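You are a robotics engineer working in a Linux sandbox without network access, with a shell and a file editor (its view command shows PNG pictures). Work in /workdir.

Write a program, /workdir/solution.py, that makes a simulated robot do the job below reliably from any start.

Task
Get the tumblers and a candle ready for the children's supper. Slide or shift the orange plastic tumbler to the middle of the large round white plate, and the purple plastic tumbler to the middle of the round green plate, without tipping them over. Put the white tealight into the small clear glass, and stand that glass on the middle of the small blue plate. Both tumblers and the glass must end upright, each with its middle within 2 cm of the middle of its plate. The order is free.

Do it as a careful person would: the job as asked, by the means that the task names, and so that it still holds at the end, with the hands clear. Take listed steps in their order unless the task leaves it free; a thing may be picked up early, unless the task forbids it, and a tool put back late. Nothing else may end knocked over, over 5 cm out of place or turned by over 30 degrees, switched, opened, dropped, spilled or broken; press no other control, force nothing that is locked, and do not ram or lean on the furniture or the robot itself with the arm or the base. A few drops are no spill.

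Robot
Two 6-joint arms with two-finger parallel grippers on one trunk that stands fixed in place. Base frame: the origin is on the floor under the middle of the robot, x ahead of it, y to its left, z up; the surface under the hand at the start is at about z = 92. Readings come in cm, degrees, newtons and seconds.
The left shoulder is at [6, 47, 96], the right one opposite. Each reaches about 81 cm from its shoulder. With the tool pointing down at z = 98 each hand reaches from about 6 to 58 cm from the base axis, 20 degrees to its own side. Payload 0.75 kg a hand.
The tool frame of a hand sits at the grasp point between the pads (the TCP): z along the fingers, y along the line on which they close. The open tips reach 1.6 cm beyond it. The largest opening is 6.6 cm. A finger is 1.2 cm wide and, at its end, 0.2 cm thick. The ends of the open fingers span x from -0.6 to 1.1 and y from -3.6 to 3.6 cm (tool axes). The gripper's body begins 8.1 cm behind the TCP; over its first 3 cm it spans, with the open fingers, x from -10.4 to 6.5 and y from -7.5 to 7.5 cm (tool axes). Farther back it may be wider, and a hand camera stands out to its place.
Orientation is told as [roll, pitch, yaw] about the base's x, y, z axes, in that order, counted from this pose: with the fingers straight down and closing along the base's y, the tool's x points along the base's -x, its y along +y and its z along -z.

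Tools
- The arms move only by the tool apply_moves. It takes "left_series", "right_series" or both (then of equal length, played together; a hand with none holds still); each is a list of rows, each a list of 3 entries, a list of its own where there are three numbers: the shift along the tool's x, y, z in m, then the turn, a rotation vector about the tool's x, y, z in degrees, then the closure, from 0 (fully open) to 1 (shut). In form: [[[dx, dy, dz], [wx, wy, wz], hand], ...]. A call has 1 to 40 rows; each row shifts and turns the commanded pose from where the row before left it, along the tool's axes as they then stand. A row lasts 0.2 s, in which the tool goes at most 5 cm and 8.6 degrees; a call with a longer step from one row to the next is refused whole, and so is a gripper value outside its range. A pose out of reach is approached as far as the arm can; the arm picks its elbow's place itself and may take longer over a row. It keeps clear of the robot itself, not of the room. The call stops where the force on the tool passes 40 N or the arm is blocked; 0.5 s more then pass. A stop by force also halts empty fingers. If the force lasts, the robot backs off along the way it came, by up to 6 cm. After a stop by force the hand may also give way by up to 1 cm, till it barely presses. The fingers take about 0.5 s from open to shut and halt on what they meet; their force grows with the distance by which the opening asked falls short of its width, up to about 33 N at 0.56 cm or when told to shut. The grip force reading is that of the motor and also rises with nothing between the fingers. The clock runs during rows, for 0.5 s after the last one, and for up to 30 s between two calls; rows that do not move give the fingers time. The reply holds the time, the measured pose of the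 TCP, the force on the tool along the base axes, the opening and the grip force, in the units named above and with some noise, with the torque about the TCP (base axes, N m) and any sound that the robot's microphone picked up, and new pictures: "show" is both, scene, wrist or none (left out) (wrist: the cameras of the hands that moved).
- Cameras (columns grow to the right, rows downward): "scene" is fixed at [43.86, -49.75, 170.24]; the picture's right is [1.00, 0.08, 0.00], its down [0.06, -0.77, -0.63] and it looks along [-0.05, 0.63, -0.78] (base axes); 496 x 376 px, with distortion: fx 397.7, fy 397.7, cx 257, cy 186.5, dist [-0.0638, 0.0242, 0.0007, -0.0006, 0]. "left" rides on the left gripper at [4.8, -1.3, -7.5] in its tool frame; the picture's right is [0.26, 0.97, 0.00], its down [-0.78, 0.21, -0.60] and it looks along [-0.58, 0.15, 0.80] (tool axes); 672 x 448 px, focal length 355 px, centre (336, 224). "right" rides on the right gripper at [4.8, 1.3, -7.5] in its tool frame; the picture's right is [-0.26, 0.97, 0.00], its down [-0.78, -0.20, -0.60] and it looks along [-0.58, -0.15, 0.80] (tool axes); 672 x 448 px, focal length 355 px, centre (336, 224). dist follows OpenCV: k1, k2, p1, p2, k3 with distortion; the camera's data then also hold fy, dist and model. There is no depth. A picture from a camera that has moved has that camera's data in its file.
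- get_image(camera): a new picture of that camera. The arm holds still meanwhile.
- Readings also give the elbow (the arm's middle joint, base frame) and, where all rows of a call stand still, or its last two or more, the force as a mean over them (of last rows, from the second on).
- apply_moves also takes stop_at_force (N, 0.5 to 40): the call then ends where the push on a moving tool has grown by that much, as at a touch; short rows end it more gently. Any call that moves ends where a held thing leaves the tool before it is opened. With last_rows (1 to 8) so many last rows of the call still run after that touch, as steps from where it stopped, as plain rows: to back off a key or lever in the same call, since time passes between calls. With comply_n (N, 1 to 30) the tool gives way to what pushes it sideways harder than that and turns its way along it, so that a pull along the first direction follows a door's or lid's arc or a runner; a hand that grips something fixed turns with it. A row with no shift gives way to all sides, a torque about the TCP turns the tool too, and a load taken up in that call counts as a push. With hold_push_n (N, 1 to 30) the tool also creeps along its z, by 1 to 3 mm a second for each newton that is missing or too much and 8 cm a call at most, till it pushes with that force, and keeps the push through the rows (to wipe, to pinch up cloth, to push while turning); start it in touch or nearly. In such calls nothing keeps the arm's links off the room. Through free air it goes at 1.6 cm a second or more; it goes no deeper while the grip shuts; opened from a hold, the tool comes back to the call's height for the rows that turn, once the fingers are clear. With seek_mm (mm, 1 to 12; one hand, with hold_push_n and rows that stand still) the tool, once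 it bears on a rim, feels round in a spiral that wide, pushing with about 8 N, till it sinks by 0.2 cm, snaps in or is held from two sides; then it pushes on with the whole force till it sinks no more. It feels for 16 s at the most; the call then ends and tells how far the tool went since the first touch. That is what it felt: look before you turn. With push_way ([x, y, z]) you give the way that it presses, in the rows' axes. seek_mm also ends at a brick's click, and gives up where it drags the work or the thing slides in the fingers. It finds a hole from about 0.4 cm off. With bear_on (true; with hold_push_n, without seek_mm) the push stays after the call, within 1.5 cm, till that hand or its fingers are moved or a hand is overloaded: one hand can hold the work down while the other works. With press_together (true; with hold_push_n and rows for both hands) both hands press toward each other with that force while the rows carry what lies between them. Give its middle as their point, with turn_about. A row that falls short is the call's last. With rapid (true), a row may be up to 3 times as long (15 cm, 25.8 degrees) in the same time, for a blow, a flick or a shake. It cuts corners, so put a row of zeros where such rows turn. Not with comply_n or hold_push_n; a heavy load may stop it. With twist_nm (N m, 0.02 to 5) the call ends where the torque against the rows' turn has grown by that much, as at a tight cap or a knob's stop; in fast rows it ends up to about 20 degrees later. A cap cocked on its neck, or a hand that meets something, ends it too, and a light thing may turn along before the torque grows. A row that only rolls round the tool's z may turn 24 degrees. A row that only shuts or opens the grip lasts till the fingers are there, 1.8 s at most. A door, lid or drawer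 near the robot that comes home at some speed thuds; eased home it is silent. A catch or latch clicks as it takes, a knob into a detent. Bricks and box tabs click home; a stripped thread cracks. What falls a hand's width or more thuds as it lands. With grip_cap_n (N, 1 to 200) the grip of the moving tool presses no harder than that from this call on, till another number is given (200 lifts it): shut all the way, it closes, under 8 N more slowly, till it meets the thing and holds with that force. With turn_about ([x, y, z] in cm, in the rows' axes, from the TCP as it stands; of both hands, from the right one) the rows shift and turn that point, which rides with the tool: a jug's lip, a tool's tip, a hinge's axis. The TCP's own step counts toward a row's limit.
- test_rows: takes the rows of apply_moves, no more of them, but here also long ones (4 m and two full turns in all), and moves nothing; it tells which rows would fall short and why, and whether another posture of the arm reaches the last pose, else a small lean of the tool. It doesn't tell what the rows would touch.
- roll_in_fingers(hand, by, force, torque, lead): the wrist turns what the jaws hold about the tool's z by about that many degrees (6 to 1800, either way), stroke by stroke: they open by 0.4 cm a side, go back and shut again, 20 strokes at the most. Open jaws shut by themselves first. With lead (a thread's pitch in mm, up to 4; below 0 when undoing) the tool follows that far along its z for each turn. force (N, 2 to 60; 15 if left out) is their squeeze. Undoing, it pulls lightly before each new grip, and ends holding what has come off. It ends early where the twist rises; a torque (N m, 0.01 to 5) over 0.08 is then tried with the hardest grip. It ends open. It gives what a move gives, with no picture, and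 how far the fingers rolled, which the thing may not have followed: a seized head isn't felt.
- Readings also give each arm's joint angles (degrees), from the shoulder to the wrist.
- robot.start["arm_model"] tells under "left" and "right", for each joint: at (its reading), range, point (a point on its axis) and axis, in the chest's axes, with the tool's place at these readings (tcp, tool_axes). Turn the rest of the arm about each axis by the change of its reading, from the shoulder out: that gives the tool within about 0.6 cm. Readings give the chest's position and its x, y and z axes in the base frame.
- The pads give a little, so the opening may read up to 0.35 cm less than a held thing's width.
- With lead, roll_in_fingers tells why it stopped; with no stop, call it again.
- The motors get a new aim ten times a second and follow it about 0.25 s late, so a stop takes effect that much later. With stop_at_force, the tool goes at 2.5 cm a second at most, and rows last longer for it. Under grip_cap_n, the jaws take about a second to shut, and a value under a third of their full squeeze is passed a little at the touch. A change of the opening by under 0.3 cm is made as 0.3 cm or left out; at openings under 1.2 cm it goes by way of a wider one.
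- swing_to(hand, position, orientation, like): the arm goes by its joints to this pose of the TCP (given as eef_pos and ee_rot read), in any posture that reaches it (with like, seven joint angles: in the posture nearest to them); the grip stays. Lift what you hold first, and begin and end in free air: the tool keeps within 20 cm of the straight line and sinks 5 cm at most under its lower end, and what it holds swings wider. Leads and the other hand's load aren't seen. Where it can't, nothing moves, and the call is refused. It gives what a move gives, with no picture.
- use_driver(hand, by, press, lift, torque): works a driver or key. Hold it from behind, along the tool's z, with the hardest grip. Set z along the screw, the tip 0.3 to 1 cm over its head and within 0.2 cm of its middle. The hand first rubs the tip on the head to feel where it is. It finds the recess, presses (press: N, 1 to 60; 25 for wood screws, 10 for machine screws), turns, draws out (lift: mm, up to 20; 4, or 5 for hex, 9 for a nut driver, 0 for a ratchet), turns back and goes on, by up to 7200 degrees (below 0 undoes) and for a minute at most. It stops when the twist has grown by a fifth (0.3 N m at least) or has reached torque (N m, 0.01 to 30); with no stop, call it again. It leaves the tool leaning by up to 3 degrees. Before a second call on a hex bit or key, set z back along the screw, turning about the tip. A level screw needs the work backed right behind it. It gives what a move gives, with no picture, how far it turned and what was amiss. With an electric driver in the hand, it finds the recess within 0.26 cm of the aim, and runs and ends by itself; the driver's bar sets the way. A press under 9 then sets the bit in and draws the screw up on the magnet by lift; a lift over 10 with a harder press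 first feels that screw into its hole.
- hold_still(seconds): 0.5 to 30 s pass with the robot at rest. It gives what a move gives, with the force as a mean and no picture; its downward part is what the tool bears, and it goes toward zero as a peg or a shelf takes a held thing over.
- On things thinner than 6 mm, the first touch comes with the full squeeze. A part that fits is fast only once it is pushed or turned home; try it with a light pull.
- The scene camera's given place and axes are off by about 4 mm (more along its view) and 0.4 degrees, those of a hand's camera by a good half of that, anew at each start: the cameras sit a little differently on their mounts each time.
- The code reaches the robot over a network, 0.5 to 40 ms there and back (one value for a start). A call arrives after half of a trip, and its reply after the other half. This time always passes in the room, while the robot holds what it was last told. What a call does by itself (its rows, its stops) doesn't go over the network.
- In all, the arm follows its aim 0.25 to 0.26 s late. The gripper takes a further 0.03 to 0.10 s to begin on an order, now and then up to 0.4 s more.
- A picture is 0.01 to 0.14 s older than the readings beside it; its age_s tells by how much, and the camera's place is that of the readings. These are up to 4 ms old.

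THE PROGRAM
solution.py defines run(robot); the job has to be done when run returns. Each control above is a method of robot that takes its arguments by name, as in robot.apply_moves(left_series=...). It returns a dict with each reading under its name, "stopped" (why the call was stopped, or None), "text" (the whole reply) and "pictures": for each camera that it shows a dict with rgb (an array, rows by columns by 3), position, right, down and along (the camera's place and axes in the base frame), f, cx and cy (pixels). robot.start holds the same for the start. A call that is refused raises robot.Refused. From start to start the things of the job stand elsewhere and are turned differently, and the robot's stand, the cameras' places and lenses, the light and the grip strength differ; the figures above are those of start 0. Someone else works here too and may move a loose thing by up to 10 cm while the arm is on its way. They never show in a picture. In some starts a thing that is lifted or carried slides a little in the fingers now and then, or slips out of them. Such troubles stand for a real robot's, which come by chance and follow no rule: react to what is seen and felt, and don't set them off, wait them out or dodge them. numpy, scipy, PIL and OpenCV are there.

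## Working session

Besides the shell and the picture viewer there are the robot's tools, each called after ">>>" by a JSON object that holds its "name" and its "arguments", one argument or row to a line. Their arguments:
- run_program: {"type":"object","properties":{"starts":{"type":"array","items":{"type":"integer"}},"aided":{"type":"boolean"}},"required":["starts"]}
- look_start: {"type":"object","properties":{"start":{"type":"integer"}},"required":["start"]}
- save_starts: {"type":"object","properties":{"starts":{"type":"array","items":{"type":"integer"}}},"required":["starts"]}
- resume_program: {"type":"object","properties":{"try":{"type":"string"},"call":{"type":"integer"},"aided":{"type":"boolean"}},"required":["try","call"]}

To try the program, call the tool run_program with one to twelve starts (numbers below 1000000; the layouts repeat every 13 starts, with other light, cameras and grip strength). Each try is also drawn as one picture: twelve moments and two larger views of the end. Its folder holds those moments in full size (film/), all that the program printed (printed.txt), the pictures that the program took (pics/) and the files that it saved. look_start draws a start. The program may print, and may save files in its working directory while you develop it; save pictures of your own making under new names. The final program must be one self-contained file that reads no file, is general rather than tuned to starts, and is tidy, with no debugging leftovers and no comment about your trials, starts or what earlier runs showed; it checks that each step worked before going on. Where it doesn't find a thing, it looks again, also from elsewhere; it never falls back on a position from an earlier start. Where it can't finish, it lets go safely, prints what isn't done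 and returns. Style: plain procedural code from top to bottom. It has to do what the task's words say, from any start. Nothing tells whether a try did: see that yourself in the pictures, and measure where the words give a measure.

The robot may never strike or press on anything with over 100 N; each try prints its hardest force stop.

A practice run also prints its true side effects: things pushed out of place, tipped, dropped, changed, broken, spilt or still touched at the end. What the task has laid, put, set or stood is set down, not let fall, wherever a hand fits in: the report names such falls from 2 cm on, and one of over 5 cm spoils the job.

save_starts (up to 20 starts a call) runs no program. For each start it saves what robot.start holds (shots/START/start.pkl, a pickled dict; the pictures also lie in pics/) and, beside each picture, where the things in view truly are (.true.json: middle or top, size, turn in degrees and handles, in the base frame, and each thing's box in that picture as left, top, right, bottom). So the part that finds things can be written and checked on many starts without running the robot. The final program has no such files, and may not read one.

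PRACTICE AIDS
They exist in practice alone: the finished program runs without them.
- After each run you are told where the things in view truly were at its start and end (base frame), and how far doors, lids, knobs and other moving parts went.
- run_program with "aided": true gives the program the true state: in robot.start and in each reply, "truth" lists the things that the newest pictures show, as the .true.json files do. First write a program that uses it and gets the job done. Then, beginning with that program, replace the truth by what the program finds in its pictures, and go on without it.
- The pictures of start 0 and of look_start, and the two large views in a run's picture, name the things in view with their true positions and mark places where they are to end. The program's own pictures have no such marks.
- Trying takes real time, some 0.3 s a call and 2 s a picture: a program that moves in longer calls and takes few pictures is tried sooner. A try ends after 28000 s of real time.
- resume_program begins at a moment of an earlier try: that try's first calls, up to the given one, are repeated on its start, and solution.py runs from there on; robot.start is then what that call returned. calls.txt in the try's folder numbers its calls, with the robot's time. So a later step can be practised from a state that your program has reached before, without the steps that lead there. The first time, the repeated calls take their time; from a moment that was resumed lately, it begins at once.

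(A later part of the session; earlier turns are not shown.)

```bash
cd /workdir && wc -l dev/sol.py && sed -n 1,420p dev/sol.py
```

```text
895 dev/sol.py
"""Centre the two tumblers on their plates, put the tealight into the glass and stand the glass on the blue plate.

Lengths are in cm and angles in degrees. Every picture refines one map, which holds the places of the things
together with the errors of the arms' joint readings. A "spot" is a pose of a hand with a level closing axis:
x, y, z of the middle of the fingertips, the bearing of the camera's side, and the fingers' lean to that bearing.
"""
import itertools

import cv2
import numpy as np
from scipy.ndimage import map_coordinates
from scipy.optimize import least_squares
from scipy.spatial.transform import Rotation

COUNTER, WALL, PLATE_FLOOR, GLASS_FLOOR = 92.0, 82.0, 0.5, 0.9
PLATES, TUMBLERS = ('white', 'green', 'blue'), ('orange', 'purple', 'spare')
GOAL = {'orange': 'white', 'purple': 'green', 'tealight': 'glass', 'glass': 'blue'}
TITLE = {'orange': 'orange tumbler', 'purple': 'purple tumbler', 'tealight': 'tealight', 'glass': 'glass',
         'white': 'white plate', 'green': 'green plate', 'blue': 'blue plate'}
# Outline by which a thing is seen: lowest height, radius there, greatest height, radius there.
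SHAPE = {'white': (1.95, 11.5, 2.2, 11.5), 'green': (1.9, 10.0, 2.2, 10.0), 'blue': (2.0, 8.8, 2.2, 8.8),
         'orange': (0.0, 2.6, 8.55, 3.5), 'purple': (0.0, 2.6, 8.55, 3.5), 'spare': (0.0, 2.6, 8.55, 3.5),
         'glass': (7.95, 2.9, 8.0, 2.9), 'tealight': (1.45, 1.86, 1.5, 1.86)}
# Grasp: height over the foot, how far the tips pass the axis, stand-off (back, up), opening before and
# after, width held, force, and the leans that suit it, best first.
TUMBLER_GRASP = {'height': 3.2, 'depth': 1.2, 'off': (6.5, 0), 'before': 6.6, 'after': 6.6, 'width': 5.9, 'force': 10,
                 'leans': (40, 45, 35)}
GRASP = {'orange': TUMBLER_GRASP, 'purple': TUMBLER_GRASP,
         'glass': {'height': 6.1, 'depth': 1.0, 'off': (6.5, 0), 'before': 6.6, 'after': 6.6, 'width': 5.7, 'force': 20,
                   'leans': (45, 50, 40, 54, 57, 60)},
         'tealight': {'height': 0.9, 'depth': 0, 'off': (0, 3.6), 'before': 5.4, 'after': 4.2, 'width': 3.7, 'force': 12,
                      'leans': (0, -8, 8, -15, 15, -22, 22, -28, 28)}}
TEALIGHT_DROP_HEIGHT = 6.9

SIDE = {'left': -1, 'right': 1}
SHOULDER = {'left': np.array([6.0, 47.0, 96.0]), 'right': np.array([6.0, -47.0, 96.0])}
UPPER_ARM, FOREARM, HAND, ELBOW_KINK = 30.58, 29.96, 20.0, 11.31
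FRICTION = np.array([0.1, 0.7, 0.45, 0.15, 0.3, 0.12])
WIDEST = 6.6
TIP, CAMERA = np.array([0.36, 0.0, 1.65]), np.array([4.8, 0.0, -7.5])
# One finger in the tool frame, y counted from its pad: its edge as the camera sees it, and its two convex parts.
FINGER_EDGE = np.array([[1.44, 1.61, -1.5], [0.87, 0.03, 1.68], [-0.14, 0.0, 1.62], [-1.98, 0.5, -3.5]])
FINGER_PARTS = [np.array([[0.87, 0, 1.7], [-0.14, 0, 1.65], [1.8, 2.4, -3.1], [1.9, 0.45, -3.8], [-2.6, 0.7, -5.2], [-2, 2.6, -4.5]]),
                np.array([[2.7, 0.55, -4.6], [2.7, 2.6, -4.5], [3.2, 0.6, -5.6], [3.2, 2.7, -5.6], [0, 0.6, -6], [0, 2.7, -6]])]
# Boxes round the rest of the hand, as ranges of x, y and z: rail, camera, bracket, wrist.
HAND_BOXES = [((-2, 2), (-7.5, 7.5), (-11.5, -8.1)), ((2, 6.5), (-3.5, 3.5), (-9.5, -7)),
              ((-11.2, -2), (-2.2, 2.2), (-13, -9.6)), ((-3.5, 3.5), (-3.5, 3.5), (-23, -11))]
BODY_POINTS = np.array([point for box in HAND_BOXES
                        for point in itertools.product(*(np.linspace(a, b, 2 + int((b - a) / 3)) for a, b in box))])

# Where the map keeps what: joint offsets and shift of each arm, turn and shift of the scene camera, feet of the things.
SLOT = {'left': np.arange(0, 9), 'right': np.arange(9, 18), 'scene': np.arange(18, 24),
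        **{name: np.arange(24 + 3 * k, 27 + 3 * k) for k, name in enumerate(SHAPE)}}
ARM_DOUBT = [0.7, 0.7, 0.7, 4.5, 4.5, 4.5, 1.2, 1.2, 1.2]


# ---------------------------------------------------------------- arm geometry

def about_z(angle):
    c, s = np.cos(np.radians(angle)), np.sin(np.radians(angle))
    return np.array([[c, -s, 0], [s, c, 0], [0, 0, 1]])


def about_y(angle):
    c, s = np.cos(np.radians(angle)), np.sin(np.radians(angle))
    return np.array([[c, 0, s], [0, 1, 0], [-s, 0, c]])


def wrapped(angle):
    return (angle + 180) % 360 - 180


def read_joints(reading, hand):
    j, side = reading[hand + '_joint angles'], SIDE[hand]
    return np.array([side * j[0], j[1] + ELBOW_KINK, j[3] - ELBOW_KINK, side * j[4], j[5], side * j[6]])


def read_pose(reading, hand):
    turn = Rotation.from_euler('xyz', reading[hand + '_ee_rot'], degrees=True).as_matrix()
    return np.array(reading[hand + '_eef_pos'], float), turn @ about_y(180)


def forward(hand, q):
    upper = about_z(q[0]) @ about_y(q[1])
    fore = upper @ about_y(q[2])
    axes = fore @ about_z(q[3]) @ about_y(q[4]) @ about_z(q[5])
    return SHOULDER[hand] + UPPER_ARM * upper[:, 2] + FOREARM * fore[:, 2] + HAND * axes[:, 2], axes


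def inverse(hand, position, axes):
    """Joint angles for a tool pose; out of reach, the elbow comes out straight."""
    w = position - HAND * axes[:, 2] - SHOULDER[hand]
    bend = np.arccos(np.clip((w @ w - UPPER_ARM ** 2 - FOREARM ** 2) / (2 * UPPER_ARM * FOREARM), -1, 1))
    pitch = np.arctan2(np.hypot(w[0], w[1]), w[2]) - np.arctan2(FOREARM * np.sin(bend), UPPER_ARM + FOREARM * np.cos(bend))
    arm = np.degrees([np.arctan2(w[1], w[0]), pitch, bend])
    m = (about_z(arm[0]) @ about_y(arm[1] + arm[2])).T @ axes
    return np.r_[arm, np.degrees([np.arctan2(m[1, 2], m[0, 2]), np.arccos(np.clip(m[2, 2], -1, 1)), np.arctan2(m[2, 1], -m[2, 0])])]


def steepest_wrist(roll):
    """How far the wrist may bend at this roll with the hand still clear of the forearm."""
    return np.interp(np.abs(roll), [70, 110, 145], [122, 112, 98])


def joint_room(q):
    """Degrees left to the nearest joint limit or stretched or folded pose."""
    return min(78 - q[1], q[1] + 35, q[2] - 10, 145 - q[2], 170 - abs(q[3]), q[4] - 10, steepest_wrist(q[5]) - q[4], 172 - abs(q[5]))


def true_pose(state, hand, q):
    position, axes = forward(hand, q + state[SLOT[hand][:6]])
    return position + state[SLOT[hand][6:]], axes


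def hand_pose(world, hand):
    return true_pose(world['state'], hand, read_joints(world['now'], hand))


def attitude(bearing, lean):
    return about_z(bearing) @ about_y(180 - lean) @ about_z(180)


def joints_for(world, hand, spot):
    """The joint readings that put a hand at a spot; at the end of its reach it leans a little more."""
    errors = world['state'][SLOT[hand]]
    for more in np.arange(0, 4.5, 0.5):
        axes = attitude(spot[3], spot[4] + more * np.sign(spot[4]))
        q = wrapped(inverse(hand, spot[:3] - axes @ TIP - errors[6:], axes) - errors[:6])
        if q[2] > 14:
            break
    return q


def spot_of(world, hand):
    position, axes = hand_pose(world, hand)
    bearing = np.degrees(np.arctan2(-axes[0, 1], axes[1, 1])) + 180
    lean = np.degrees(np.arctan2(axes[:, 2] @ about_z(bearing)[:, 0], -axes[2, 2]))
    return np.r_[position + axes @ TIP, wrapped(bearing), lean]


def backed(spot, back, up=0.0):
    """The spot drawn back along the fingers and raised."""
    return spot + np.r_[[0, 0, up] - back * attitude(*spot[3:])[:, 2], 0, 0]


# ---------------------------------------------------------------- finding things in one picture

def to_pixels(view, points):
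    p = (points - view['origin']) @ view['axes']
    xy = p[..., :2] / np.maximum(p[..., 2:], 0.05)
    r2 = np.minimum((xy ** 2).sum(-1, keepdims=True), 2.0)
    return xy * (1 + view['dist'][0] * r2 + view['dist'][1] * r2 ** 2) * view['focal'] + view['centre']


def to_rays(view, pixels):
    xy = seen = (pixels - view['centre']) / view['focal']
    for _ in range(4):
        r2 = (xy ** 2).sum(-1, keepdims=True)
        xy = seen / (1 + view['dist'][0] * r2 + view['dist'][1] * r2 ** 2)
    return np.concatenate([xy, np.ones_like(r2)], -1)


def on_level(origin, rays, level):
    return origin[:2] + rays[..., :2] * (level - origin[2]) / np.minimum(rays[..., 2:], -0.02)


def sample(image, pixels):
    if image.ndim == 3:
        return np.stack([sample(image[..., k], pixels) for k in range(image.shape[2])], -1)
    return map_coordinates(image, [pixels[..., 1] - 0.5, pixels[..., 0] - 0.5], order=1, mode='nearest')


def camera_of(picture):
    axes = Rotation.from_matrix(np.array([picture['right'], picture['down'], picture['along']], float).T).as_matrix()
    return {'origin': np.array(picture['position'], float), 'axes': axes, 'dist': picture.get('dist', [0, 0]),
            'focal': np.array([picture['f'], picture.get('fy', picture['f'])]), 'centre': np.array([picture['cx'], picture['cy']])}


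def finger_points(points, opening, side):
    return (points + [0, opening / 2, 0]) * [1, side, 1]


def mount_error(reading, hand):
    """How far a hand's camera sits off its given place, in tool axes, from where the fingers show."""
    picture = reading['pictures'][hand]
    view, (position, axes) = camera_of(picture), read_pose(reading, hand)
    corners = [finger_points(FINGER_EDGE, reading[hand + '_opening'], side)[::-side] for side in (-1, 1)]
    edges = np.array([[a + (b - a) * f, a + (b - a) * (f + 0.01)]
                      for line in corners for a, b in zip(line, line[1:]) for f in np.linspace(0.1, 0.9, 10)])
    light = cv2.GaussianBlur(np.log(picture['rgb'].mean(2, dtype=np.float32) + 10), (0, 0), 0.9)
    error = np.zeros(3)
    for step, count, blur in ((0.1, 9, 2.5), (0.03, 4, 1.0), (0.01, 3, 0.5)):
        gx, gy = (cv2.GaussianBlur(cv2.Sobel(light, -1, *order) / 8, (0, 0), blur) for order in ((1, 0), (0, 1)))
        trials = error + step * np.array(list(itertools.product(range(-count, count + 1), repeat=3)))
        at, ahead = (to_pixels(view, position + (edges[:, k] - trials[:, None]) @ axes.T) for k in (0, 1))
        along = (ahead - at) / np.linalg.norm(ahead - at, axis=-1, keepdims=True)
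        error = trials[np.clip(sample(gx, at) * along[..., 1] - sample(gy, at) * along[..., 0], -0.05, 0.1).mean(1).argmax()]
    return error


def crests(strength, angle, least, free):
    """Places and normals of the ridge lines of a filter's response."""
    rows, cols = np.nonzero((strength > least) & free)
    at, middle = np.stack([cols, rows], -1) + 0.5, strength[rows, cols]
    normal = np.stack([np.cos(angle[rows, cols]), np.sin(angle[rows, cols])], -1)
    before, after = sample(strength, at - normal), sample(strength, at + normal)
    top = (middle > before) & (middle >= after)
    shift = 0.5 * (before - after)[top] / (before + after - 2 * middle)[top]
    return at[top] + shift[:, None] * normal[top], normal[top]


def colour_classes(colour):
    red, blue, light = colour.T
    return {'green': (red < -0.1) & (blue < -0.12) & (light > -0.7),
            'blue': (red < -0.07) & (red > -0.33) & (blue > 0.085) & (blue < 0.33) & (light > -0.35),
            'spare': (red < -0.35) & (blue > 0.25),
            'purple': (red > 0.1) & (blue > 0.2),
            'orange': (red > 0.15) & (red - blue > 0.45),
            'white': (np.hypot(red - 0.04, blue + 0.07) < 0.13) & (light > -0.1),
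            'tealight': (np.hypot(red - 0.02, blue + 0.08) < 0.11) & (light > 0.25)}


def free_pixels(view, size, tool, opening):
    """The part of a picture that the hand's own fingers do not cover."""
    hidden = np.ones(size, np.uint8)
    hidden[1:-1, 1:-1] = 0
    for side, part in itertools.product((-1, 1), FINGER_PARTS if tool else []):
        corners = to_pixels(view, tool[0] + finger_points(part, opening, side) @ tool[1].T)
        cv2.fillConvexPoly(hidden, cv2.convexHull(corners.astype(np.int32)), 1)
    return cv2.dilate(hidden, np.ones((7, 7), np.uint8)) == 0


def edge_marks(rgb, free):
    """For each coloured thing, the edge points that have its colour on one side, with normals to that side."""
    rgb = cv2.GaussianBlur(rgb.astype(np.float32), (0, 0), 0.9)
    log = np.log(rgb + 10)
    colour = np.dstack([log[..., 0] - log[..., 1], log[..., 2] - log[..., 1], log.mean(2)])
    grey = free & (np.hypot(colour[..., 0] + 0.03, colour[..., 1] - 0.05) < 0.11) & (rgb[..., 1] > 55) & (rgb[..., 1] < 150)
    colour -= np.median(colour[grey], 0) if grey.sum() > 2000 else [-0.03, 0.05, 4.7]
    gx, gy = cv2.Sobel(rgb, -1, 1, 0) / 8, cv2.Sobel(rgb, -1, 0, 1) / 8
    xx, yy, xy = (gx * gx).sum(2), (gy * gy).sum(2), (gx * gy).sum(2)
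    at, normal = crests(np.sqrt(xx + yy), 0.5 * np.arctan2(2 * xy, xx - yy), 4.0, free)
    at, normal = np.vstack([at, at]), np.vstack([normal, -normal])
    inner, outer = sample(colour, at + 3 * normal), sample(colour, at - 3 * normal)
    inside, outside, marks = colour_classes(inner), colour_classes(outer), {}
    for name in inside:
        keep = inside[name] & (inner[:, 2] - outer[:, 2] > 0.18 if name in ('white', 'tealight') else ~outside[name])
        marks[name] = at[keep], normal[keep]
    return marks


def rim_marks(rgb, free, width):
    """Points on thin dark lines, as the rim of a clear glass makes them."""
    light = cv2.GaussianBlur(np.log(rgb.mean(2, dtype=np.float32) + 10), (0, 0), width)
    xx, yy, xy = (cv2.Sobel(light, -1, *order) / 4 for order in ((2, 0), (0, 2), (1, 1)))
    depth = (0.5 * (xx + yy) + np.hypot(0.5 * (xx - yy), xy)) * width ** 2
    at, normal = crests(depth, 0.5 * np.arctan2(2 * xy, xx - yy), 0.022, free)
    sides = np.stack([sample(light, at + side * 2.5 * width * normal) for side in (-1, 1)]) - sample(light, at)
    keep = (sides.min(0) > 0.04) & (sides.min(0) > 0.25 * sides.max(0))
    return np.vstack([at[keep], at[keep]]), np.vstack([normal[keep], -normal[keep]])


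def misfit(origin, rays, name, foot):
    """Angle in radians by which each ray misses the outline of an upright thing, and the outward direction there."""
    low, r_low, high, r_high = SHAPE[name]
    slope = rays[:, :2] / np.minimum(rays[:, 2:], -0.02)
    start = origin[:2] - foot[:2] + slope * (foot[2] - origin[2])
    taper = (r_high - r_low) / (high - low)
    run = np.linalg.norm(slope, axis=1) + 1e-9
    along = (start * slope).sum(1) / run
    across = np.sqrt(np.maximum((start ** 2).sum(1) - along ** 2, 0))
    height = np.clip((across * taper / np.sqrt(np.maximum(run ** 2 - taper ** 2, 1e-9)) - along) / run, low, high)
    radial = start + slope * height[:, None]
    radius = np.linalg.norm(radial, axis=1) + 1e-9
    outward = radial / radius[:, None]
    distance = np.abs(origin[2] - foot[2] - height) * np.sqrt(1 + run ** 2) + 1e-6
    return (radius - r_low - taper * (height - low)) / distance / np.sqrt(1 + (outward * slope).sum(1) ** 2), outward


def candidates(view, name, level, around, reach):
    """The likeliest middles of a thing's top circle, each with its apparent scale, by voting."""
    (at, normal), (high, radius) = view['marks'][name], SHAPE[name][2:]
    point, beside, within = (on_level(view['origin'], to_rays(view, pixels) @ view['axes'].T, level + high)
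                             for pixels in (at, at + normal[:, ::-1] * [1, -1], at + normal))
    length = np.linalg.norm(beside - point, axis=1)
    inward = (beside - point)[:, ::-1] * [1, -1] / (length[:, None] + 1e-9)
    inward *= np.sign(((within - point) * inward).sum(1))[:, None]
    cell, corner, scales = radius / 10, around - reach, np.geomspace(0.8, 1.25, 7)
    size = (2 * reach / cell).astype(int)
    votes = np.stack([cv2.GaussianBlur(np.histogram2d(*((point + scale * radius * inward - corner) / cell).T, size, [[0, k] for k in size],
                                                      weights=np.minimum(length, 2 * cell) / (2 * np.pi * scale * radius))[0], (0, 0), 1.3)
                      for scale in scales])
    best, found = votes.max(0), []
    while len(found) < 3 and best.max() > 0.006:
        i, j = np.unravel_index(best.argmax(), best.shape)
        found.append((corner + (np.array([i, j]) + 0.5) * cell, scales[votes[:, i, j].argmax()]))
        best[max(i - 5, 0):i + 6, max(j - 5, 0):j + 6] = 0
    return found


def tilted(view, change):
    turn = Rotation.from_rotvec([change[0], change[1], 0], degrees=True).as_matrix()
    return {**view, 'origin': view['origin'] + [0, 0, change[2]], 'axes': turn @ view['axes']}


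def coverage(view, name, foot, outward):
    """The share of a thing's outline on which marks were met, and that share of its part in sight."""
    low, r_low, high, r_high = SHAPE[name]
    angle = (np.arange(36) + 0.5) * np.pi / 18
    ring = np.stack([np.cos(angle), np.sin(angle), 0 * angle], -1)
    upper, lower = foot + ring * r_high + [0, 0, high], foot + ring * r_low + [0, 0, low]
    ray = upper - view['origin']
    is_upper = (ray * ring).sum(1) / np.minimum(ray[:, 2], -0.01) < (r_high - r_low) / (high - low)
    outline = np.where(is_upper[:, None], upper, lower)
    pixels = to_pixels(view, outline)
    in_sight = sample(view['free'].astype(np.float32), pixels) > 0.5
    for other, other_foot in view['solid'].items():
        if other != name and other_foot[2] + SHAPE[other][2] > foot[2] + high + 0.8:
            in_sight &= misfit(view['origin'], outline - view['origin'], other, other_foot)[0] > 0
    arc = np.linalg.norm(np.roll(pixels, 1, 0) - pixels, axis=1)
    hits = np.bincount((np.arctan2(outward[:, 1], outward[:, 0]) // (np.pi / 18)).astype(int) % 36, minlength=36)
    met = hits >= 0.3 * np.minimum(arc, np.median(arc))
    return met.sum() / 36, met.sum() / max((in_sight | met).sum(), 1)


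def fit_outline(view, name, level, xy, scale, doubt):
    """Fit a thing's outline to the marks near a candidate, letting the camera's tilt and height give by about doubt."""
    (at, normal), (high, radius) = view['marks'][name], SHAPE[name][2:]
    rays, nudged = to_rays(view, at), to_rays(view, at + normal)
    steep = 0.55 / (rays ** 2).sum(1)

    def pixels_off(x, some):
        camera = tilted(view, x)
        miss, outward = misfit(camera['origin'], some @ camera['axes'].T, name, np.r_[x[3:], level])
        return miss * view['focal'][0], outward

    drop = view['origin'][2] - level - high
    x = np.r_[0, 0, drop / scale - drop, view['origin'][:2] + (xy - view['origin'][:2]) / scale]
    per_cm = view['focal'][0] / np.linalg.norm(np.r_[xy, level + high] - view['origin'])
    fine = np.hypot(1.2, 0.06 * per_cm)
    for gate in (*np.hypot(fine, np.array([0.2, 0.08, 0.025, 0]) * radius * per_cm), None):
        miss, outward = pixels_off(x, rays)
        near = (np.abs(miss) < (gate or fine)) & (miss - pixels_off(x, nudged)[0] > steep)
        if near.sum() < 12:
            return None
        if gate:
            some = rays[near][::1 + near.sum() // 150]
            x = least_squares(lambda y: np.r_[pixels_off(y, some)[0] * 3 / gate, np.repeat(y[:3] / doubt, 9) / 2],
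                              x, loss='soft_l1', max_nfev=8).x
    camera = tilted(view, x)
    share, of_visible = coverage(camera, name, np.r_[x[3:], level], outward[near])
    to_top = view['axes'] @ camera['axes'].T @ (np.r_[x[3:], level + high] - camera['origin'])
    order = np.argsort(np.arctan2(outward[near, 1], outward[near, 0]))
    return {'xy': on_level(view['origin'], to_top, level + high), 'share': share, 'of_visible': of_visible,
            'rays': rays[near][order[np.linspace(0, len(order) - 1, 24).astype(int)]],
            'blur': np.hypot(1.0, 0.1 * per_cm) / view['focal'][0],
            'score': share + of_visible - 0.02 * ((x[:3] / doubt) ** 2).sum()}


# ---------------------------------------------------------------- the map

def new_world(start):
    state = np.r_[np.zeros(24), np.ravel([[50, 0, COUNTER + PLATE_FLOOR * (name in ('orange', 'purple'))] for name in SHAPE])]
    doubt = np.r_[ARM_DOUBT, ARM_DOUBT, [0.4] * 3, [0.5] * 3, [40, 40, 0.05] * len(SHAPE)]
    return {'state': state, 'cover': np.diag(doubt ** 2), 'known': set(), 'now': start, 'held': None,
            'mount': {hand: mount_error(start, hand) for hand in SIDE},
            'aim': {hand: inverse(hand, *read_pose(start, hand)) for hand in SIDE},
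            'way': {hand: np.zeros(6) for hand in SIDE}, 'closure': {hand: 0.0 for hand in SIDE},
            'looked': {hand: read_joints(start, hand) for hand in SIDE}}


def foot_of(world, name):
    return world['state'][SLOT[name]]


def expect(world, name, foot, sideways, upward):
    """Forget what was measured of a thing and expect its foot here, within so much."""
    k = SLOT[name]
    world['state'][k] = foot
    world['cover'][k, :] = world['cover'][:, k] = 0
    world['cover'][k, k] = np.square([sideways, sideways, upward])


def camera_pose(world, camera, given, state):
    """Where a camera truly is, for one state of the map."""
    if camera == 'scene':
        errors = state[SLOT['scene']]
        return given['origin'] + errors[3:], Rotation.from_rotvec(errors[:3], degrees=True).as_matrix() @ given['axes']
    q = read_joints(world['now'], camera)
    (read, read_axes), (position, axes) = forward(camera, q), true_pose(state, camera, q)
    turn = axes @ read_axes.T
    return position + turn @ (given['origin'] - read) + axes @ world['mount'][camera], turn @ given['axes']


def refit(world, camera, given, fits, loose):
    """The map's state, covariance and misfit after one picture, if the things in loose may have been moved."""
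    prior, state, cover = world['state'], world['state'].copy(), world['cover'].copy()
    for name, fit in fits.items():
        state[SLOT[name][:2]] = fit['xy']
        cover[SLOT[name][:2], SLOT[name][:2]] += 36 * (name in loose)

    def residuals(x):
        origin, axes = camera_pose(world, camera, given, x)
        return np.concatenate([misfit(origin, fit['rays'] @ axes.T, name, x[SLOT[name]])[0] / fit['blur'] for name, fit in fits.items()])

    for _ in range(4):
        miss = residuals(state)
        slopes = np.zeros((len(miss), len(state)))
        for k in np.concatenate([SLOT[name] for name in (camera, *fits)]):
            slopes[:, k] = (residuals(state + 1e-4 * (np.arange(len(state)) == k)) - miss) / 1e-4
        surprise = slopes @ (state - prior) - miss
        weight = np.linalg.inv(slopes @ cover @ slopes.T + np.eye(len(miss)))
        gain = cover @ slopes.T @ weight
        state = prior + gain @ surprise
    cover -= gain @ slopes @ cover
    return state, (cover + cover.T) / 2, surprise @ weight @ surprise - 0.15 * len(miss)


def is_plain(view, name, fit):
    """Whether an outline is complete enough to tell a thing's place without knowing it beforehand."""
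```

```bash
cd /workdir && ls runs | tail -20; cat dev/wrap.py; cat dev/devsol.py; nproc; free -g
```

```text
002_start0
003_start16
003_start3
004_start0
005_start3
006_start3
007_start0
007_start2
007_start3
import pickle,time,traceback,numpy as np
import sol
from sol import *
from tools import truth_of
np.set_printoptions(suppress=True,precision=2,linewidth=220)
LOG=[];T={};OUT=[];N=[0];SP=[]
def say(*a): OUT.append(f'[{N[0]}] '+' '.join(str(x) for x in a))
class Proxy:
    def __init__(s,r): s.r=r;s.start=r.start;s.Refused=r.Refused;truth_of(r.start.get('truth',[]),T)
    def __getattr__(s,n):
        def f(*a,**k):
            N[0]+=1
            t=time.time();r=getattr(s.r,n)(*a,**k);SP.append((time.time()-t,n,len(k.get('left_series',k.get('right_series',[]))),bool(r.get('pictures'))))
            if r.get('truth'): truth_of(r['truth'],T)
            if r.get('stopped'): say('STOPPED',n,r['stopped'])
            extra=[l for l in r.get('text','').split('\n') if l and not l.startswith(('time','left_','right_','chest','left joints','right joints'))]
            if extra: say('text',extra)
            LOG.append(('call',N[0],n,k,{a:b for a,b in r.items() if a!='pictures'}))
            return r
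        return f
def hook(name,post):
    f=getattr(sol,name)
    def g(*a,**k):
        r=f(*a,**k);post(r,*a,**k);return r
    setattr(sol,name,g)
last={}
def p_find(r,*a): last.clear();last.update(r)
def p_obs(r,w,c,p):
    import copy
    LOG.append(('obs',N[0],c,p,copy.deepcopy({k:v for k,v in w.items() if k!='now'}),{a:b for a,b in w['now'].items() if a!='pictures'},dict(T),dict(last)))
    s=' '.join(f"{n[:2]}{'' if n in r else '!'}({f['share']:.2f},{f['of_visible']:.2f})"+(str((foot_of(w,n)-np.r_[T[n][:2],92]).round(1).tolist()).replace(' ','') if n in T else str(foot_of(w,n).round(1).tolist()).replace(' ','')) for n,f in last.items())
    say('  obs',c,s, w['state'][SLOT[c]].round(1).tolist() if c!='scene' else '')
def p_glide(r,robot,w,h,spot,*a): 
    off=spot_of(w,h)-spot;say('  glide',r,spot.round(1),'off',np.r_[about_z(-spot[3])@off[:3],wrapped(off[3]),off[4]],'lead',(w['aim'][h]-read_joints(w['now'],h)).round(1),'op',w['now'][h+'_opening'],w['now'][h+'_gripper_force'])
hook('find_things',p_find);hook('observe',p_obs);hook('glide',p_glide)
hook('plan_job',lambda r,w,n:say('PLAN',n,r and (r[0],r[1],joints_for(w,*r).round())))
hook('measure_load',lambda r,robot,w,h,n,o:say('  load',o,'->',r[0],n in r[1],'op',w['now'][h+'_opening'],w['now'][h+'_gripper_force']))
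for nm in ('come_to','carry','lower','finish','locate','lose','travel','look_at','let_go'):
    hook(nm,lambda r,*a,nm=nm,**k:None if nm=='locate' and r else say(nm,[x for x in a if isinstance(x,str)],r,'t',next(x for x in a if isinstance(x,dict))['now']['time']))
def run(robot):
    t=time.time()
    try: sol.run(Proxy(robot))
    except Exception: say(traceback.format_exc());print(traceback.format_exc()[-600:])
    open('dbg.txt','w').write('\n'.join(OUT)+'\n')
    pickle.dump(LOG,open('log.pkl','wb'))
    print('real',round(time.time()-t),'pics',sum(x[3] for x in SP),round(sum(x[0] for x in SP if x[3])),'moves',round(sum(x[0] for x in SP if not x[3])),'plans',[l.split()[2][:3] for l in OUT if 'PLAN' in l],'stops',sum('STOPPED' in l for l in OUT))
import sys
sys.path.insert(0,'/workdir/dev')
from wrap import run
2
               total        used        free      shared  buff/cache   available
Mem:               3           0           3           0           0           3
Swap:              0           0           0
```

```bash
cd /workdir && sed -n 420,895p dev/sol.py
```

```text
    """Whether an outline is complete enough to tell a thing's place without knowing it beforehand."""
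    if name not in ('glass', 'tealight', 'white'):
        return fit['share'] > 0.45 and fit['of_visible'] > 0.62 and fit['score'] > 1.15
    crowded = name != 'white' and any(np.linalg.norm(fit['xy'] - foot[:2]) < 3 + SHAPE[name][3]
                                      for other, foot in view['solid'].items() if other in TUMBLERS)
    least = 0.45 if name == 'white' or view['origin'][2] < COUNTER + 45 else 0.72
    return fit['share'] > least and fit['of_visible'] > 0.75 and fit['score'] > 1.3 and not crowded


def find_things(world, view, doubt):
    """The best outline of each thing in a view; a poor one counts only where the thing was expected."""
    fits = {}
    for name in SHAPE:
        foot, known = foot_of(world, name), name in world['known']
        around, reach = (foot[:2], np.array([16, 16])) if known else (np.array([50, -5]), np.array([32, 60]))
        starts = candidates(view, name, foot[2], around, reach)
        if known and all(np.linalg.norm(xy - foot[:2]) > 0.5 for xy, _ in starts):
            starts.append((foot[:2], 1.0))
        for fit in filter(None, [fit_outline(view, name, foot[2], xy, scale, doubt) for xy, scale in starts]):
            fit['plain'] = is_plain(view, name, fit)
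            expected = known and np.linalg.norm(fit['xy'] - foot[:2]) < 1.5 + doubt[0]
            fit['score'] += 0.3 * expected
            usable = fit['plain'] or expected and fit['share'] > (0.45 if name == world['held'] else 0.25) and fit['of_visible'] > 0.55
            if usable and (name not in fits or fit['score'] > fits[name]['score']):
                fits[name] = fit
    return fits


def observe(world, camera, picture):
    """Take a picture into the map; returns the names of the things seen in it."""
    given, tool, opening, k = camera_of(picture), None, None, SLOT[camera]
    if camera in SIDE:
        q = read_joints(world['now'], camera)
        travel, world['looked'][camera] = np.abs(q - world['looked'][camera]).max(), q
        world['cover'][k, k] += (np.array([0.3, 0.3, 0.3, 1, 1, 1, 0.2, 0.2, 0.2]) * min(0.1 + 0.01 * travel, 0.6)) ** 2
        tool, opening = hand_pose(world, camera), world['now'][camera + '_opening']
    origin, axes = camera_pose(world, camera, given, world['state'])
    view = {**given, 'origin': origin, 'axes': axes, 'solid': {name: foot_of(world, name) for name in world['known'] - {'glass'}}}
    free = view['free'] = free_pixels(view, picture['rgb'].shape[:2], tool, opening)
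    rim_width = float(np.clip(0.075 * picture['f'] / max(origin[2] - COUNTER - 6, 5), 0.9, 3.0))
    view['marks'] = {**edge_marks(picture['rgb'], free), 'glass': rim_marks(picture['rgb'], free, rim_width)}
    unsure = np.sqrt(world['cover'][k, k].max())
    fits = find_things(world, view, np.array([1, 1, 0.45]) + unsure * np.array([0.5, 0.5, 0.15]))

    loose = set()
    while fits:
        state, cover, strain = refit(world, camera, given, fits, loose)
        trials = {name: refit(world, camera, given, fits, loose | {name})[2] for name in fits if name not in loose and strain > 15}
        odd = min(trials, key=trials.get, default=None)
        if odd is None or trials[odd] > strain - 12:
            world['state'], world['cover'] = state, cover
            break
        if fits[odd]['plain']:
            loose.add(odd)
        else:
            del fits[odd]
    world['known'] |= set(fits)
    return set(fits)


# ---------------------------------------------------------------- clearance and planning

def hand_points(opening):
    """Points on the hand in the tool frame, and the gap that each must keep."""
    blade = FINGER_PARTS[0]
    finger = np.vstack([*FINGER_PARTS, *(blade[[0, 1, 0, 1]] + f * (blade[2:] - blade[[0, 1, 0, 1]])[[0, 2, 1, 3]] for f in (0.33, 0.67))])
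    fingers = np.vstack([finger_points(finger, opening, side) for side in (-1, 1)])
    return np.vstack([fingers, BODY_POINTS]), np.r_[np.full(len(fingers), 0.2), np.full(len(BODY_POINTS), 0.9)]


def gaps(world, points, ignore, wider=0.0):
    """How far each point is from the counter, the wall and the known things."""
    least = np.minimum(points[:, 2] - COUNTER, WALL - points[:, 0])
    for name in world['known'] - set(ignore):
        foot, (high, radius) = foot_of(world, name), SHAPE[name][2:]
        out = np.linalg.norm(points[:, :2] - foot[:2], axis=1)
        if name in PLATES:
            high = np.interp(out, [0.62 * radius, 0.85 * radius], [PLATE_FLOOR, high])
        beside, above = out - radius - wider, points[:, 2] - foot[2] - high
        least = np.minimum(least, np.hypot(np.maximum(beside, 0), np.maximum(above, 0)) + np.minimum(np.maximum(beside, above), 0))
    return least


def clearance(world, hand, q, opening=WIDEST, ignore=()):
    position, axes = true_pose(world['state'], hand, q)
    points, keep = hand_points(opening)
    return (gaps(world, position + points @ axes.T, ignore) - keep).min()


def raised(world, hand, q):
    """The pose with the whole arm lifted at the shoulder until the hand is well over the things."""
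    position = true_pose(world['state'], hand, q)[0]
    rise = max(COUNTER + 15 - position[2], 0) / np.linalg.norm(position[:2] - SHOULDER[hand][:2])
    return q - [0, np.degrees(rise), 0, 0, 0, 0]


def grasp_offset(name, lean):
    """From a thing's foot to the fingertips, in axes that turn with the bearing."""
    return GRASP[name]['depth'] * attitude(0, lean)[:, 2] + [0, 0, GRASP[name]['height']]


def spot_at(foot, offset, bearing, lean):
    return np.r_[foot + about_z(bearing) @ offset, bearing, lean]


def goal_of(world, name):
    """Where a thing's foot is to be when the fingers let go."""
    return foot_of(world, GOAL[name]) + [0, 0, TEALIGHT_DROP_HEIGHT if name == 'tealight' else PLATE_FLOOR]


def site_cost(world, hand, name, spot):
    """How awkward it is to bring the open hand to a spot and away again; infinite where it can't be done."""
    at, off = joints_for(world, hand, spot), joints_for(world, hand, backed(spot, *GRASP[name]['off']))
    room = min(joint_room(at), joint_room(off))
    if room < 0 or np.abs(at - off).max() > 35:
        return np.inf
    ignore = (name, 'glass') if name == 'tealight' and spot[2] > COUNTER + 5 else (name,)
    gap = min(clearance(world, hand, q, GRASP[name]['before'], ignore) for q in (at, off, (off + raised(world, hand, off)) / 2))
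    across = abs(np.sin(np.radians(spot[3] - at[0])))
    return 6 / min(room + 1, 15) + 2 / min(gap + 0.3, 3) + 0.5 * across if gap > 0 else np.inf


def sites(world, hand, name, foot, offset, lean):
    """All workable spots that put a thing's foot at a place, each with its cost, cheapest first."""
    spots = [spot_at(foot, offset, bearing, lean) for bearing in range(-180, 180, 10)]
    costs = [site_cost(world, hand, name, spot) for spot in spots]
    return [(costs[k], spots[k]) for k in np.argsort(costs) if np.isfinite(costs[k])]


def carry_route(world, hand, name, offset, start, end, low):
    """The lowest level way between two spots that is clear for the hand and its load, with its lift, or None."""
    shift = np.r_[end[:3] - start[:3], wrapped(end[3] - start[3]), 0]
    steps = np.linspace(0, 1, 2 + int(max(np.linalg.norm(shift[:2]) / 2, abs(shift[3]) / 15)))
    angle = np.linspace(0, 2 * np.pi, 12, endpoint=False)
    rim = np.stack([np.cos(angle), np.sin(angle), 0 * angle], -1) * SHAPE[name][1]
    load = np.vstack([rim, rim * SHAPE[name][3] / SHAPE[name][1] + [0, 0, min(SHAPE[name][2], 4)]])
    ignore = (name, 'tealight') if name == 'glass' else (name,)
    for lift in (1.0, 3.2, 5.0, 10.0):
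        spots = start + steps[:, None] * shift
        spots[:, 2] = max(low, end[2]) + lift
        path = [joints_for(world, hand, spot) for spot in spots]
        if min(map(joint_room, path)) < 0 or np.abs(np.diff(path, axis=0)).max() > 35:
            return None
        feet = [spot[:3] - about_z(spot[3]) @ offset for spot in spots]
        if (gaps(world, np.vstack([foot + load for foot in feet]), ignore, wider=0.6).min() > 0.6
                and all(clearance(world, hand, q, GRASP[name]['width'], ignore) > 0.4 for q in path)):
            return spots, lift
    return None


def plan_job(world, name):
    """The hand and grasp spot that suit both taking a thing and putting it at its goal, or None."""
    options = []
    for hand, (rank, lean) in itertools.product(SIDE, enumerate(GRASP[name]['leans'])):
        offset = grasp_offset(name, lean)
        picks = sites(world, hand, name, foot_of(world, name), offset, lean)
        places = sites(world, hand, name, goal_of(world, name), offset, lean) if picks else []
        for (pick_cost, pick), (place_cost, place) in itertools.product(picks, places):
            turn = np.abs(joints_for(world, hand, pick) - joints_for(world, hand, place)).max()
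            come = np.abs(joints_for(world, hand, pick) - read_joints(world['now'], hand)).max()
            cost = pick_cost + place_cost + 0.25 * rank + 0.005 * turn + 0.003 * min(come, 100) + 0.005 * abs(wrapped(pick[3] - place[3]))
            if turn < 150:
                options.append((cost, hand, offset, pick, place))
    best, least = None, np.inf
    for cost, hand, offset, pick, place in sorted(options, key=lambda option: option[0])[:150]:
        route = carry_route(world, hand, name, offset, pick, place, pick[2]) if cost < least else None
        if route and cost + 0.5 * max(route[1] - 3.2, 0) < least:
            best, least = (hand, pick), cost + 0.5 * max(route[1] - 3.2, 0)
    return best


# ---------------------------------------------------------------- moving

def anchor(robot, world, hand):
    """Aim the arm at the pose that it has, so that the rows start from a known aim."""
    now = world['now']
    world['aim'][hand], world['way'][hand] = inverse(hand, *read_pose(now, hand)), np.zeros(6)
    world['now'] = robot.swing_to(hand=hand, position=now[hand + '_eef_pos'], orientation=now[hand + '_ee_rot'],
                                  like=now[hand + '_joint angles'])


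def send(robot, world, hand, rows, **options):
    """Run rows; returns whether all of them ran."""
    for first in range(0, len(rows), 40):
        world['now'] = robot.apply_moves(**{hand + '_series': rows[first:first + 40]}, **options)
        if world['now']['stopped']:
            world['aim'][hand], world['way'][hand] = read_joints(world['now'], hand), np.zeros(6)
            return False
    return True


def rows_between(hand, start, end, step, closure):
    """Rows that turn the joints evenly from start to end, none longer than step."""
    count = 1
    while True:
        poses = [forward(hand, q) for q in np.linspace(start, end, count + 1)]
        moves = [(a[1].T @ (b[0] - a[0]), Rotation.from_matrix(a[1].T @ b[1]).as_rotvec(degrees=True)) for a, b in zip(poses, poses[1:])]
        excess = max(max(np.linalg.norm(shift) / step, np.linalg.norm(turn) / 8) for shift, turn in moves)
        if excess <= 1:
            return [[(shift / 100).tolist(), turn.tolist(), closure] for shift, turn in moves]
        count = int(np.ceil(count * excess))


def follow(robot, world, hand, path, step):
    """Take the joints through a list of poses, aiming each ahead by what its friction holds back."""
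    here, aim, way, rows = read_joints(world['now'], hand), world['aim'][hand], world['way'][hand], []
    sag = np.clip(aim - here - FRICTION * way, -3, 3)
    for start, end in zip([here, *path], path):
        way = np.where(np.abs(end - start) > 0.12, np.sign(end - start), way)
        lead = sag + FRICTION * way
        if np.abs(start + lead - aim).max() > 0.05:
            rows += rows_between(hand, aim, start + lead, 3.0, world['closure'][hand])
        aim = end + lead
        rows += rows_between(hand, start + lead, aim, step, world['closure'][hand])
    world['aim'][hand], world['way'][hand] = aim, way
    return send(robot, world, hand, rows)


def is_at(world, hand, spot, within):
    """Whether the fingertips are at a spot: within so much along the closing axis, and twice that otherwise."""
    off = spot_of(world, hand) - spot
    return np.linalg.norm(about_z(-spot[3]) @ off[:3] / [2, 1, 2]) < within and abs(off[4]) < 5


def glide(robot, world, hand, spot, step=1.0, within=0.12):
    """Move to a nearby spot and correct what the soft joints leave over."""
    goal = joints_for(world, hand, spot)
    if joint_room(goal) < -2.5 or np.abs(goal - read_joints(world['now'], hand)).max() > 60:
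        return False
    for _ in range(4):
        if is_at(world, hand, spot, within):
            break
        if not follow(robot, world, hand, [goal], step):
            return False
    return True


def travel(robot, world, hand, goal):
    """Rise, and swing over the things to a high pose."""
    start = raised(world, hand, read_joints(world['now'], hand))
    share = np.linspace(0, 1, 3 + int(np.abs(goal - start).max() / 20))
    for arch in range(0, 25, 4):
        path = start + np.outer(share, goal - start) - np.outer(np.sin(np.pi * share), [0, arch, 0, 0, 0, 0])
        path[1:-1, 4] = np.minimum(path[1:-1, 4], steepest_wrist(path[1:-1, 5]))
        if min(clearance(world, hand, q) for q in path[1:-1]) > 3:
            break
    return follow(robot, world, hand, list(path), 3.5)


def park(robot, world, hand):
    """Take a hand out of the way, to its own side."""
    q = read_joints(world['now'], hand)
    goal = np.array([-4 * SIDE[hand], -24, 90, 0, 92, q[5]])
    if np.linalg.norm(forward(hand, q)[0] - forward(hand, goal)[0]) > 6:
        travel(robot, world, hand, goal)


def reach_over(robot, world, hand, goal):
    for other in set(SIDE) - {hand}:
        park(robot, world, other)
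    return travel(robot, world, hand, goal)


def stay(robot, world, hand, count=1, **options):
    return send(robot, world, hand, [[[0, 0, 0], [0, 0, 0], world['closure'][hand]]] * count, **options)


def open_to(robot, world, hand, opening):
    closure = max(1 - opening / WIDEST, 0.0)
    if closure != world['closure'][hand]:
        world['closure'][hand] = closure
        stay(robot, world, hand, 2)


# ---------------------------------------------------------------- looking

def look(robot, world, hand):
    stay(robot, world, hand, show='wrist')
    return observe(world, hand, world['now']['pictures'][hand])


def look_from_above(robot, world):
    """Clear the scene camera's view and use it."""
    for hand in SIDE:
        park(robot, world, hand)
    return observe(world, 'scene', robot.get_image(camera='scene')['pictures']['scene'])


def look_at(robot, world, xy, height, aside=0):
    """Bring a hand's camera over a place and look; aside picks another bearing."""
    options = []
    for hand, lean, bearing in itertools.product(SIDE, (20, 35, 50, 60), range(-120, 121, 15)):
        sight = attitude(bearing, lean) @ [-0.36, 0, 0.93]
        spot = np.r_[np.r_[xy, COUNTER] + sight * height / sight[2] + attitude(bearing, lean) @ (TIP - CAMERA), bearing, lean]
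        q = joints_for(world, hand, spot)
        if joint_room(q) > 2 and clearance(world, hand, q) > 3:
            options.append((lean + 0.1 * np.abs(q - read_joints(world['now'], hand)).max(), hand, q))
    if not options:
        return set()
    _, hand, q = sorted(options, key=lambda option: option[0])[3 * aside % len(options)]
    reach_over(robot, world, hand, q)
    return look(robot, world, hand)


def lose(world, name):
    world['known'].discard(name)
    expect(world, name, foot_of(world, name), 40, 0.3)


def locate(robot, world, name):
    """Make sure that a thing is on the map: look from above, round its last place, then all over the counter."""
    if name in world['known'] or name in look_from_above(robot, world):
        return True
    partner = {'white': 'orange', 'orange': 'white', 'green': 'purple', 'purple': 'green'}.get(name)
    last = foot_of(world, partner if partner in world['known'] else name)[:2].copy()
    elsewhere = sorted(itertools.product((36, 58), (-36, -18, 0, 18, 32)), key=lambda xy: np.linalg.norm(xy - last))
    for k, xy in enumerate([last, last, *elsewhere]):
        if name in look_at(robot, world, xy, 28 if k != 1 else 24, aside=k == 1):
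            return True
    return False


# ---------------------------------------------------------------- the steps of a job

def holds(world, hand, name):
    return abs(world['now'][hand + '_opening'] - GRASP[name]['width']) < 0.7


def come_to(robot, world, hand, name, pick):
    """Bring the open fingers round a thing in stages, looking at each; fails if the thing is not where planned."""
    grasp, offset = GRASP[name], grasp_offset(name, pick[4])
    if not reach_over(robot, world, hand, raised(world, hand, joints_for(world, hand, backed(pick, *grasp['off'])))):
        return False
    open_to(robot, world, hand, grasp['before'])
    for share, within in ((None, None), (1.0, 0.3), (0.45, 0.1)):
        for _ in range(3):
            if share:
                spot = backed(spot_at(foot_of(world, name), offset, *pick[3:]), *np.multiply(grasp['off'], share))
                if not glide(robot, world, hand, spot, 1.2, within):
                    return False
            if name not in look(robot, world, hand):
                lose(world, name)
                return False
            spot = spot_at(foot_of(world, name), offset, *pick[3:])
            if np.linalg.norm(spot[:2] - pick[:2]) > 2.5 or not share and np.isinf(site_cost(world, hand, name, spot)):
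                return False
            if not share or is_at(world, hand, backed(spot, *np.multiply(grasp['off'], share)), 1.5 * within):
                break
    return glide(robot, world, hand, spot, 0.6, 0.15)


def withdraw(robot, world, hand, name):
    """Open the fingers and draw them back from a thing; inside the glass they close again first."""
    open_to(robot, world, hand, GRASP[name]['after'])
    if name == 'tealight' and spot_of(world, hand)[2] > COUNTER + 5:
        open_to(robot, world, hand, 3.0)
    glide(robot, world, hand, backed(spot_of(world, hand), *GRASP[name]['off']), 1.2, 0.6)


def track_load(world, hand, name, offset, doubt):
    """Expect a held thing, and the tealight in a held glass, where the hand has taken it."""
    spot = spot_of(world, hand)
    foot = spot[:3] - about_z(spot[3]) @ offset
    expect(world, name, foot, doubt, doubt)
    if name == 'glass':
        expect(world, 'tealight', foot + [0, 0, GLASS_FLOOR], 1.0, 1.0)


def measure_load(robot, world, hand, name, offset):
    """Look at the held thing; returns how it now sits in the fingers, and what was seen."""
    track_load(world, hand, name, offset, 0.7)
    seen = look(robot, world, hand)
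    spot = spot_of(world, hand)
    return about_z(-spot[3]) @ (spot[:3] - foot_of(world, name)), seen


def carry(robot, world, hand, name, offset, lean, low):
    """Carry the held thing over its goal, following the goal if that has moved; returns the last offset and success."""
    for _ in range(4):
        here, route = np.r_[spot_of(world, hand)[:4], lean], None
        places = sites(world, hand, name, goal_of(world, name), offset, lean)
        for _, place in sorted(places, key=lambda site: site[0] + 0.02 * abs(wrapped(site[1][3] - here[3]))):
            route = route or carry_route(world, hand, name, offset, here, place, low)
        if not route:
            return offset, False
        goal = goal_of(world, name)
        if not (glide(robot, world, hand, route[0][0], 1.2, 0.25) and holds(world, hand, name)
                and follow(robot, world, hand, [joints_for(world, hand, spot) for spot in route[0][1:]], 1.5)
                and holds(world, hand, name)):
            return offset, False
        offset, seen = measure_load(robot, world, hand, name, offset)
        if GOAL[name] not in seen:
            observe(world, 'scene', robot.get_image(camera='scene')['pictures']['scene'])
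        if np.linalg.norm(goal_of(world, name) - goal) < 1.5:
            return offset, True
    return offset, False


def lower(robot, world, hand, name, offset, lean, foot):
    """Line the held thing up over a place and lower its foot there."""
    spot = spot_at(foot, offset, spot_of(world, hand)[3], lean)
    up, within, press = (1.8, 0.12, 0.0) if name == 'tealight' else (0.7, 0.25, 0.2)
    if glide(robot, world, hand, backed(spot, 0, up), 0.8, within) and holds(world, hand, name):
        follow(robot, world, hand, [joints_for(world, hand, backed(spot, 0, -press))], 0.3)


def rest_level(world, name):
    """The height of what is under a thing that stands free."""
    xy = foot_of(world, name)[:2]
    if name == 'tealight' and np.linalg.norm(xy - foot_of(world, 'glass')[:2]) < 2:
        return foot_of(world, 'glass')[2] + GLASS_FLOOR
    return COUNTER + PLATE_FLOOR * any(np.linalg.norm(xy - foot_of(world, plate)[:2]) < SHAPE[plate][3] for plate in PLATES)


def let_go(robot, world, hand, name):
    """Release a thing, draw back, and look where it stands."""
    world['held'] = None
    for each in (name, 'tealight') if name == 'glass' else (name,):
        expect(world, each, np.r_[foot_of(world, each)[:2], rest_level(world, each)], 1.0, 0.1)
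    withdraw(robot, world, hand, name)
    if name not in look(robot, world, hand):
        lose(world, name)


def move_thing(robot, world, name):
    """One attempt to take a thing and put it at its goal."""
    plan = plan_job(world, name)
    if plan is None:
        return
    hand, pick = plan
    if not come_to(robot, world, hand, name, pick):
        if spot_of(world, hand)[2] < COUNTER + 10:
            glide(robot, world, hand, backed(spot_of(world, hand), *GRASP[name]['off']), 1.0, 0.5)
        return
    world['closure'][hand] = 1.0
    stay(robot, world, hand, 4, grip_cap_n=GRASP[name]['force'])
    if holds(world, hand, name):
        spot, home = spot_of(world, hand), foot_of(world, name).copy()
        world['held'] = name
        offset, arrived = carry(robot, world, hand, name, about_z(-spot[3]) @ (spot[:3] - home), spot[4], spot[2])
        if holds(world, hand, name):
            lower(robot, world, hand, name, offset, spot[4], goal_of(world, name) if arrived else home)
        track_load(world, hand, name, offset, 0.7)
    let_go(robot, world, hand, name)


def is_done(world, name, within):
    return ({name, GOAL[name]} <= world['known']
            and np.linalg.norm(foot_of(world, name)[:2] - foot_of(world, GOAL[name])[:2]) < within)


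def finish(robot, world, name):
    """Work on one thing until it is seen at its goal."""
    for attempt in range(6):
        if not (locate(robot, world, name) and locate(robot, world, GOAL[name])):
            return False
        if is_done(world, name, 1.0 if attempt < 3 and name != 'tealight' else 1.5):
            return True
        move_thing(robot, world, name)
    return is_done(world, name, 1.7)


def run(robot):
    world = new_world(robot.start)
    for camera in ('scene', 'left', 'right'):
        observe(world, camera, robot.start['pictures'][camera])
    for hand in SIDE:
        anchor(robot, world, hand)
    for name in TITLE:
        locate(robot, world, name)
    for name in GOAL:
        finish(robot, world, name)
    look_from_above(robot, world)
    for name in GOAL:
        if not is_done(world, name, 1.7):
            print(f'Not done: the {TITLE[name]} is not in its place.')
```

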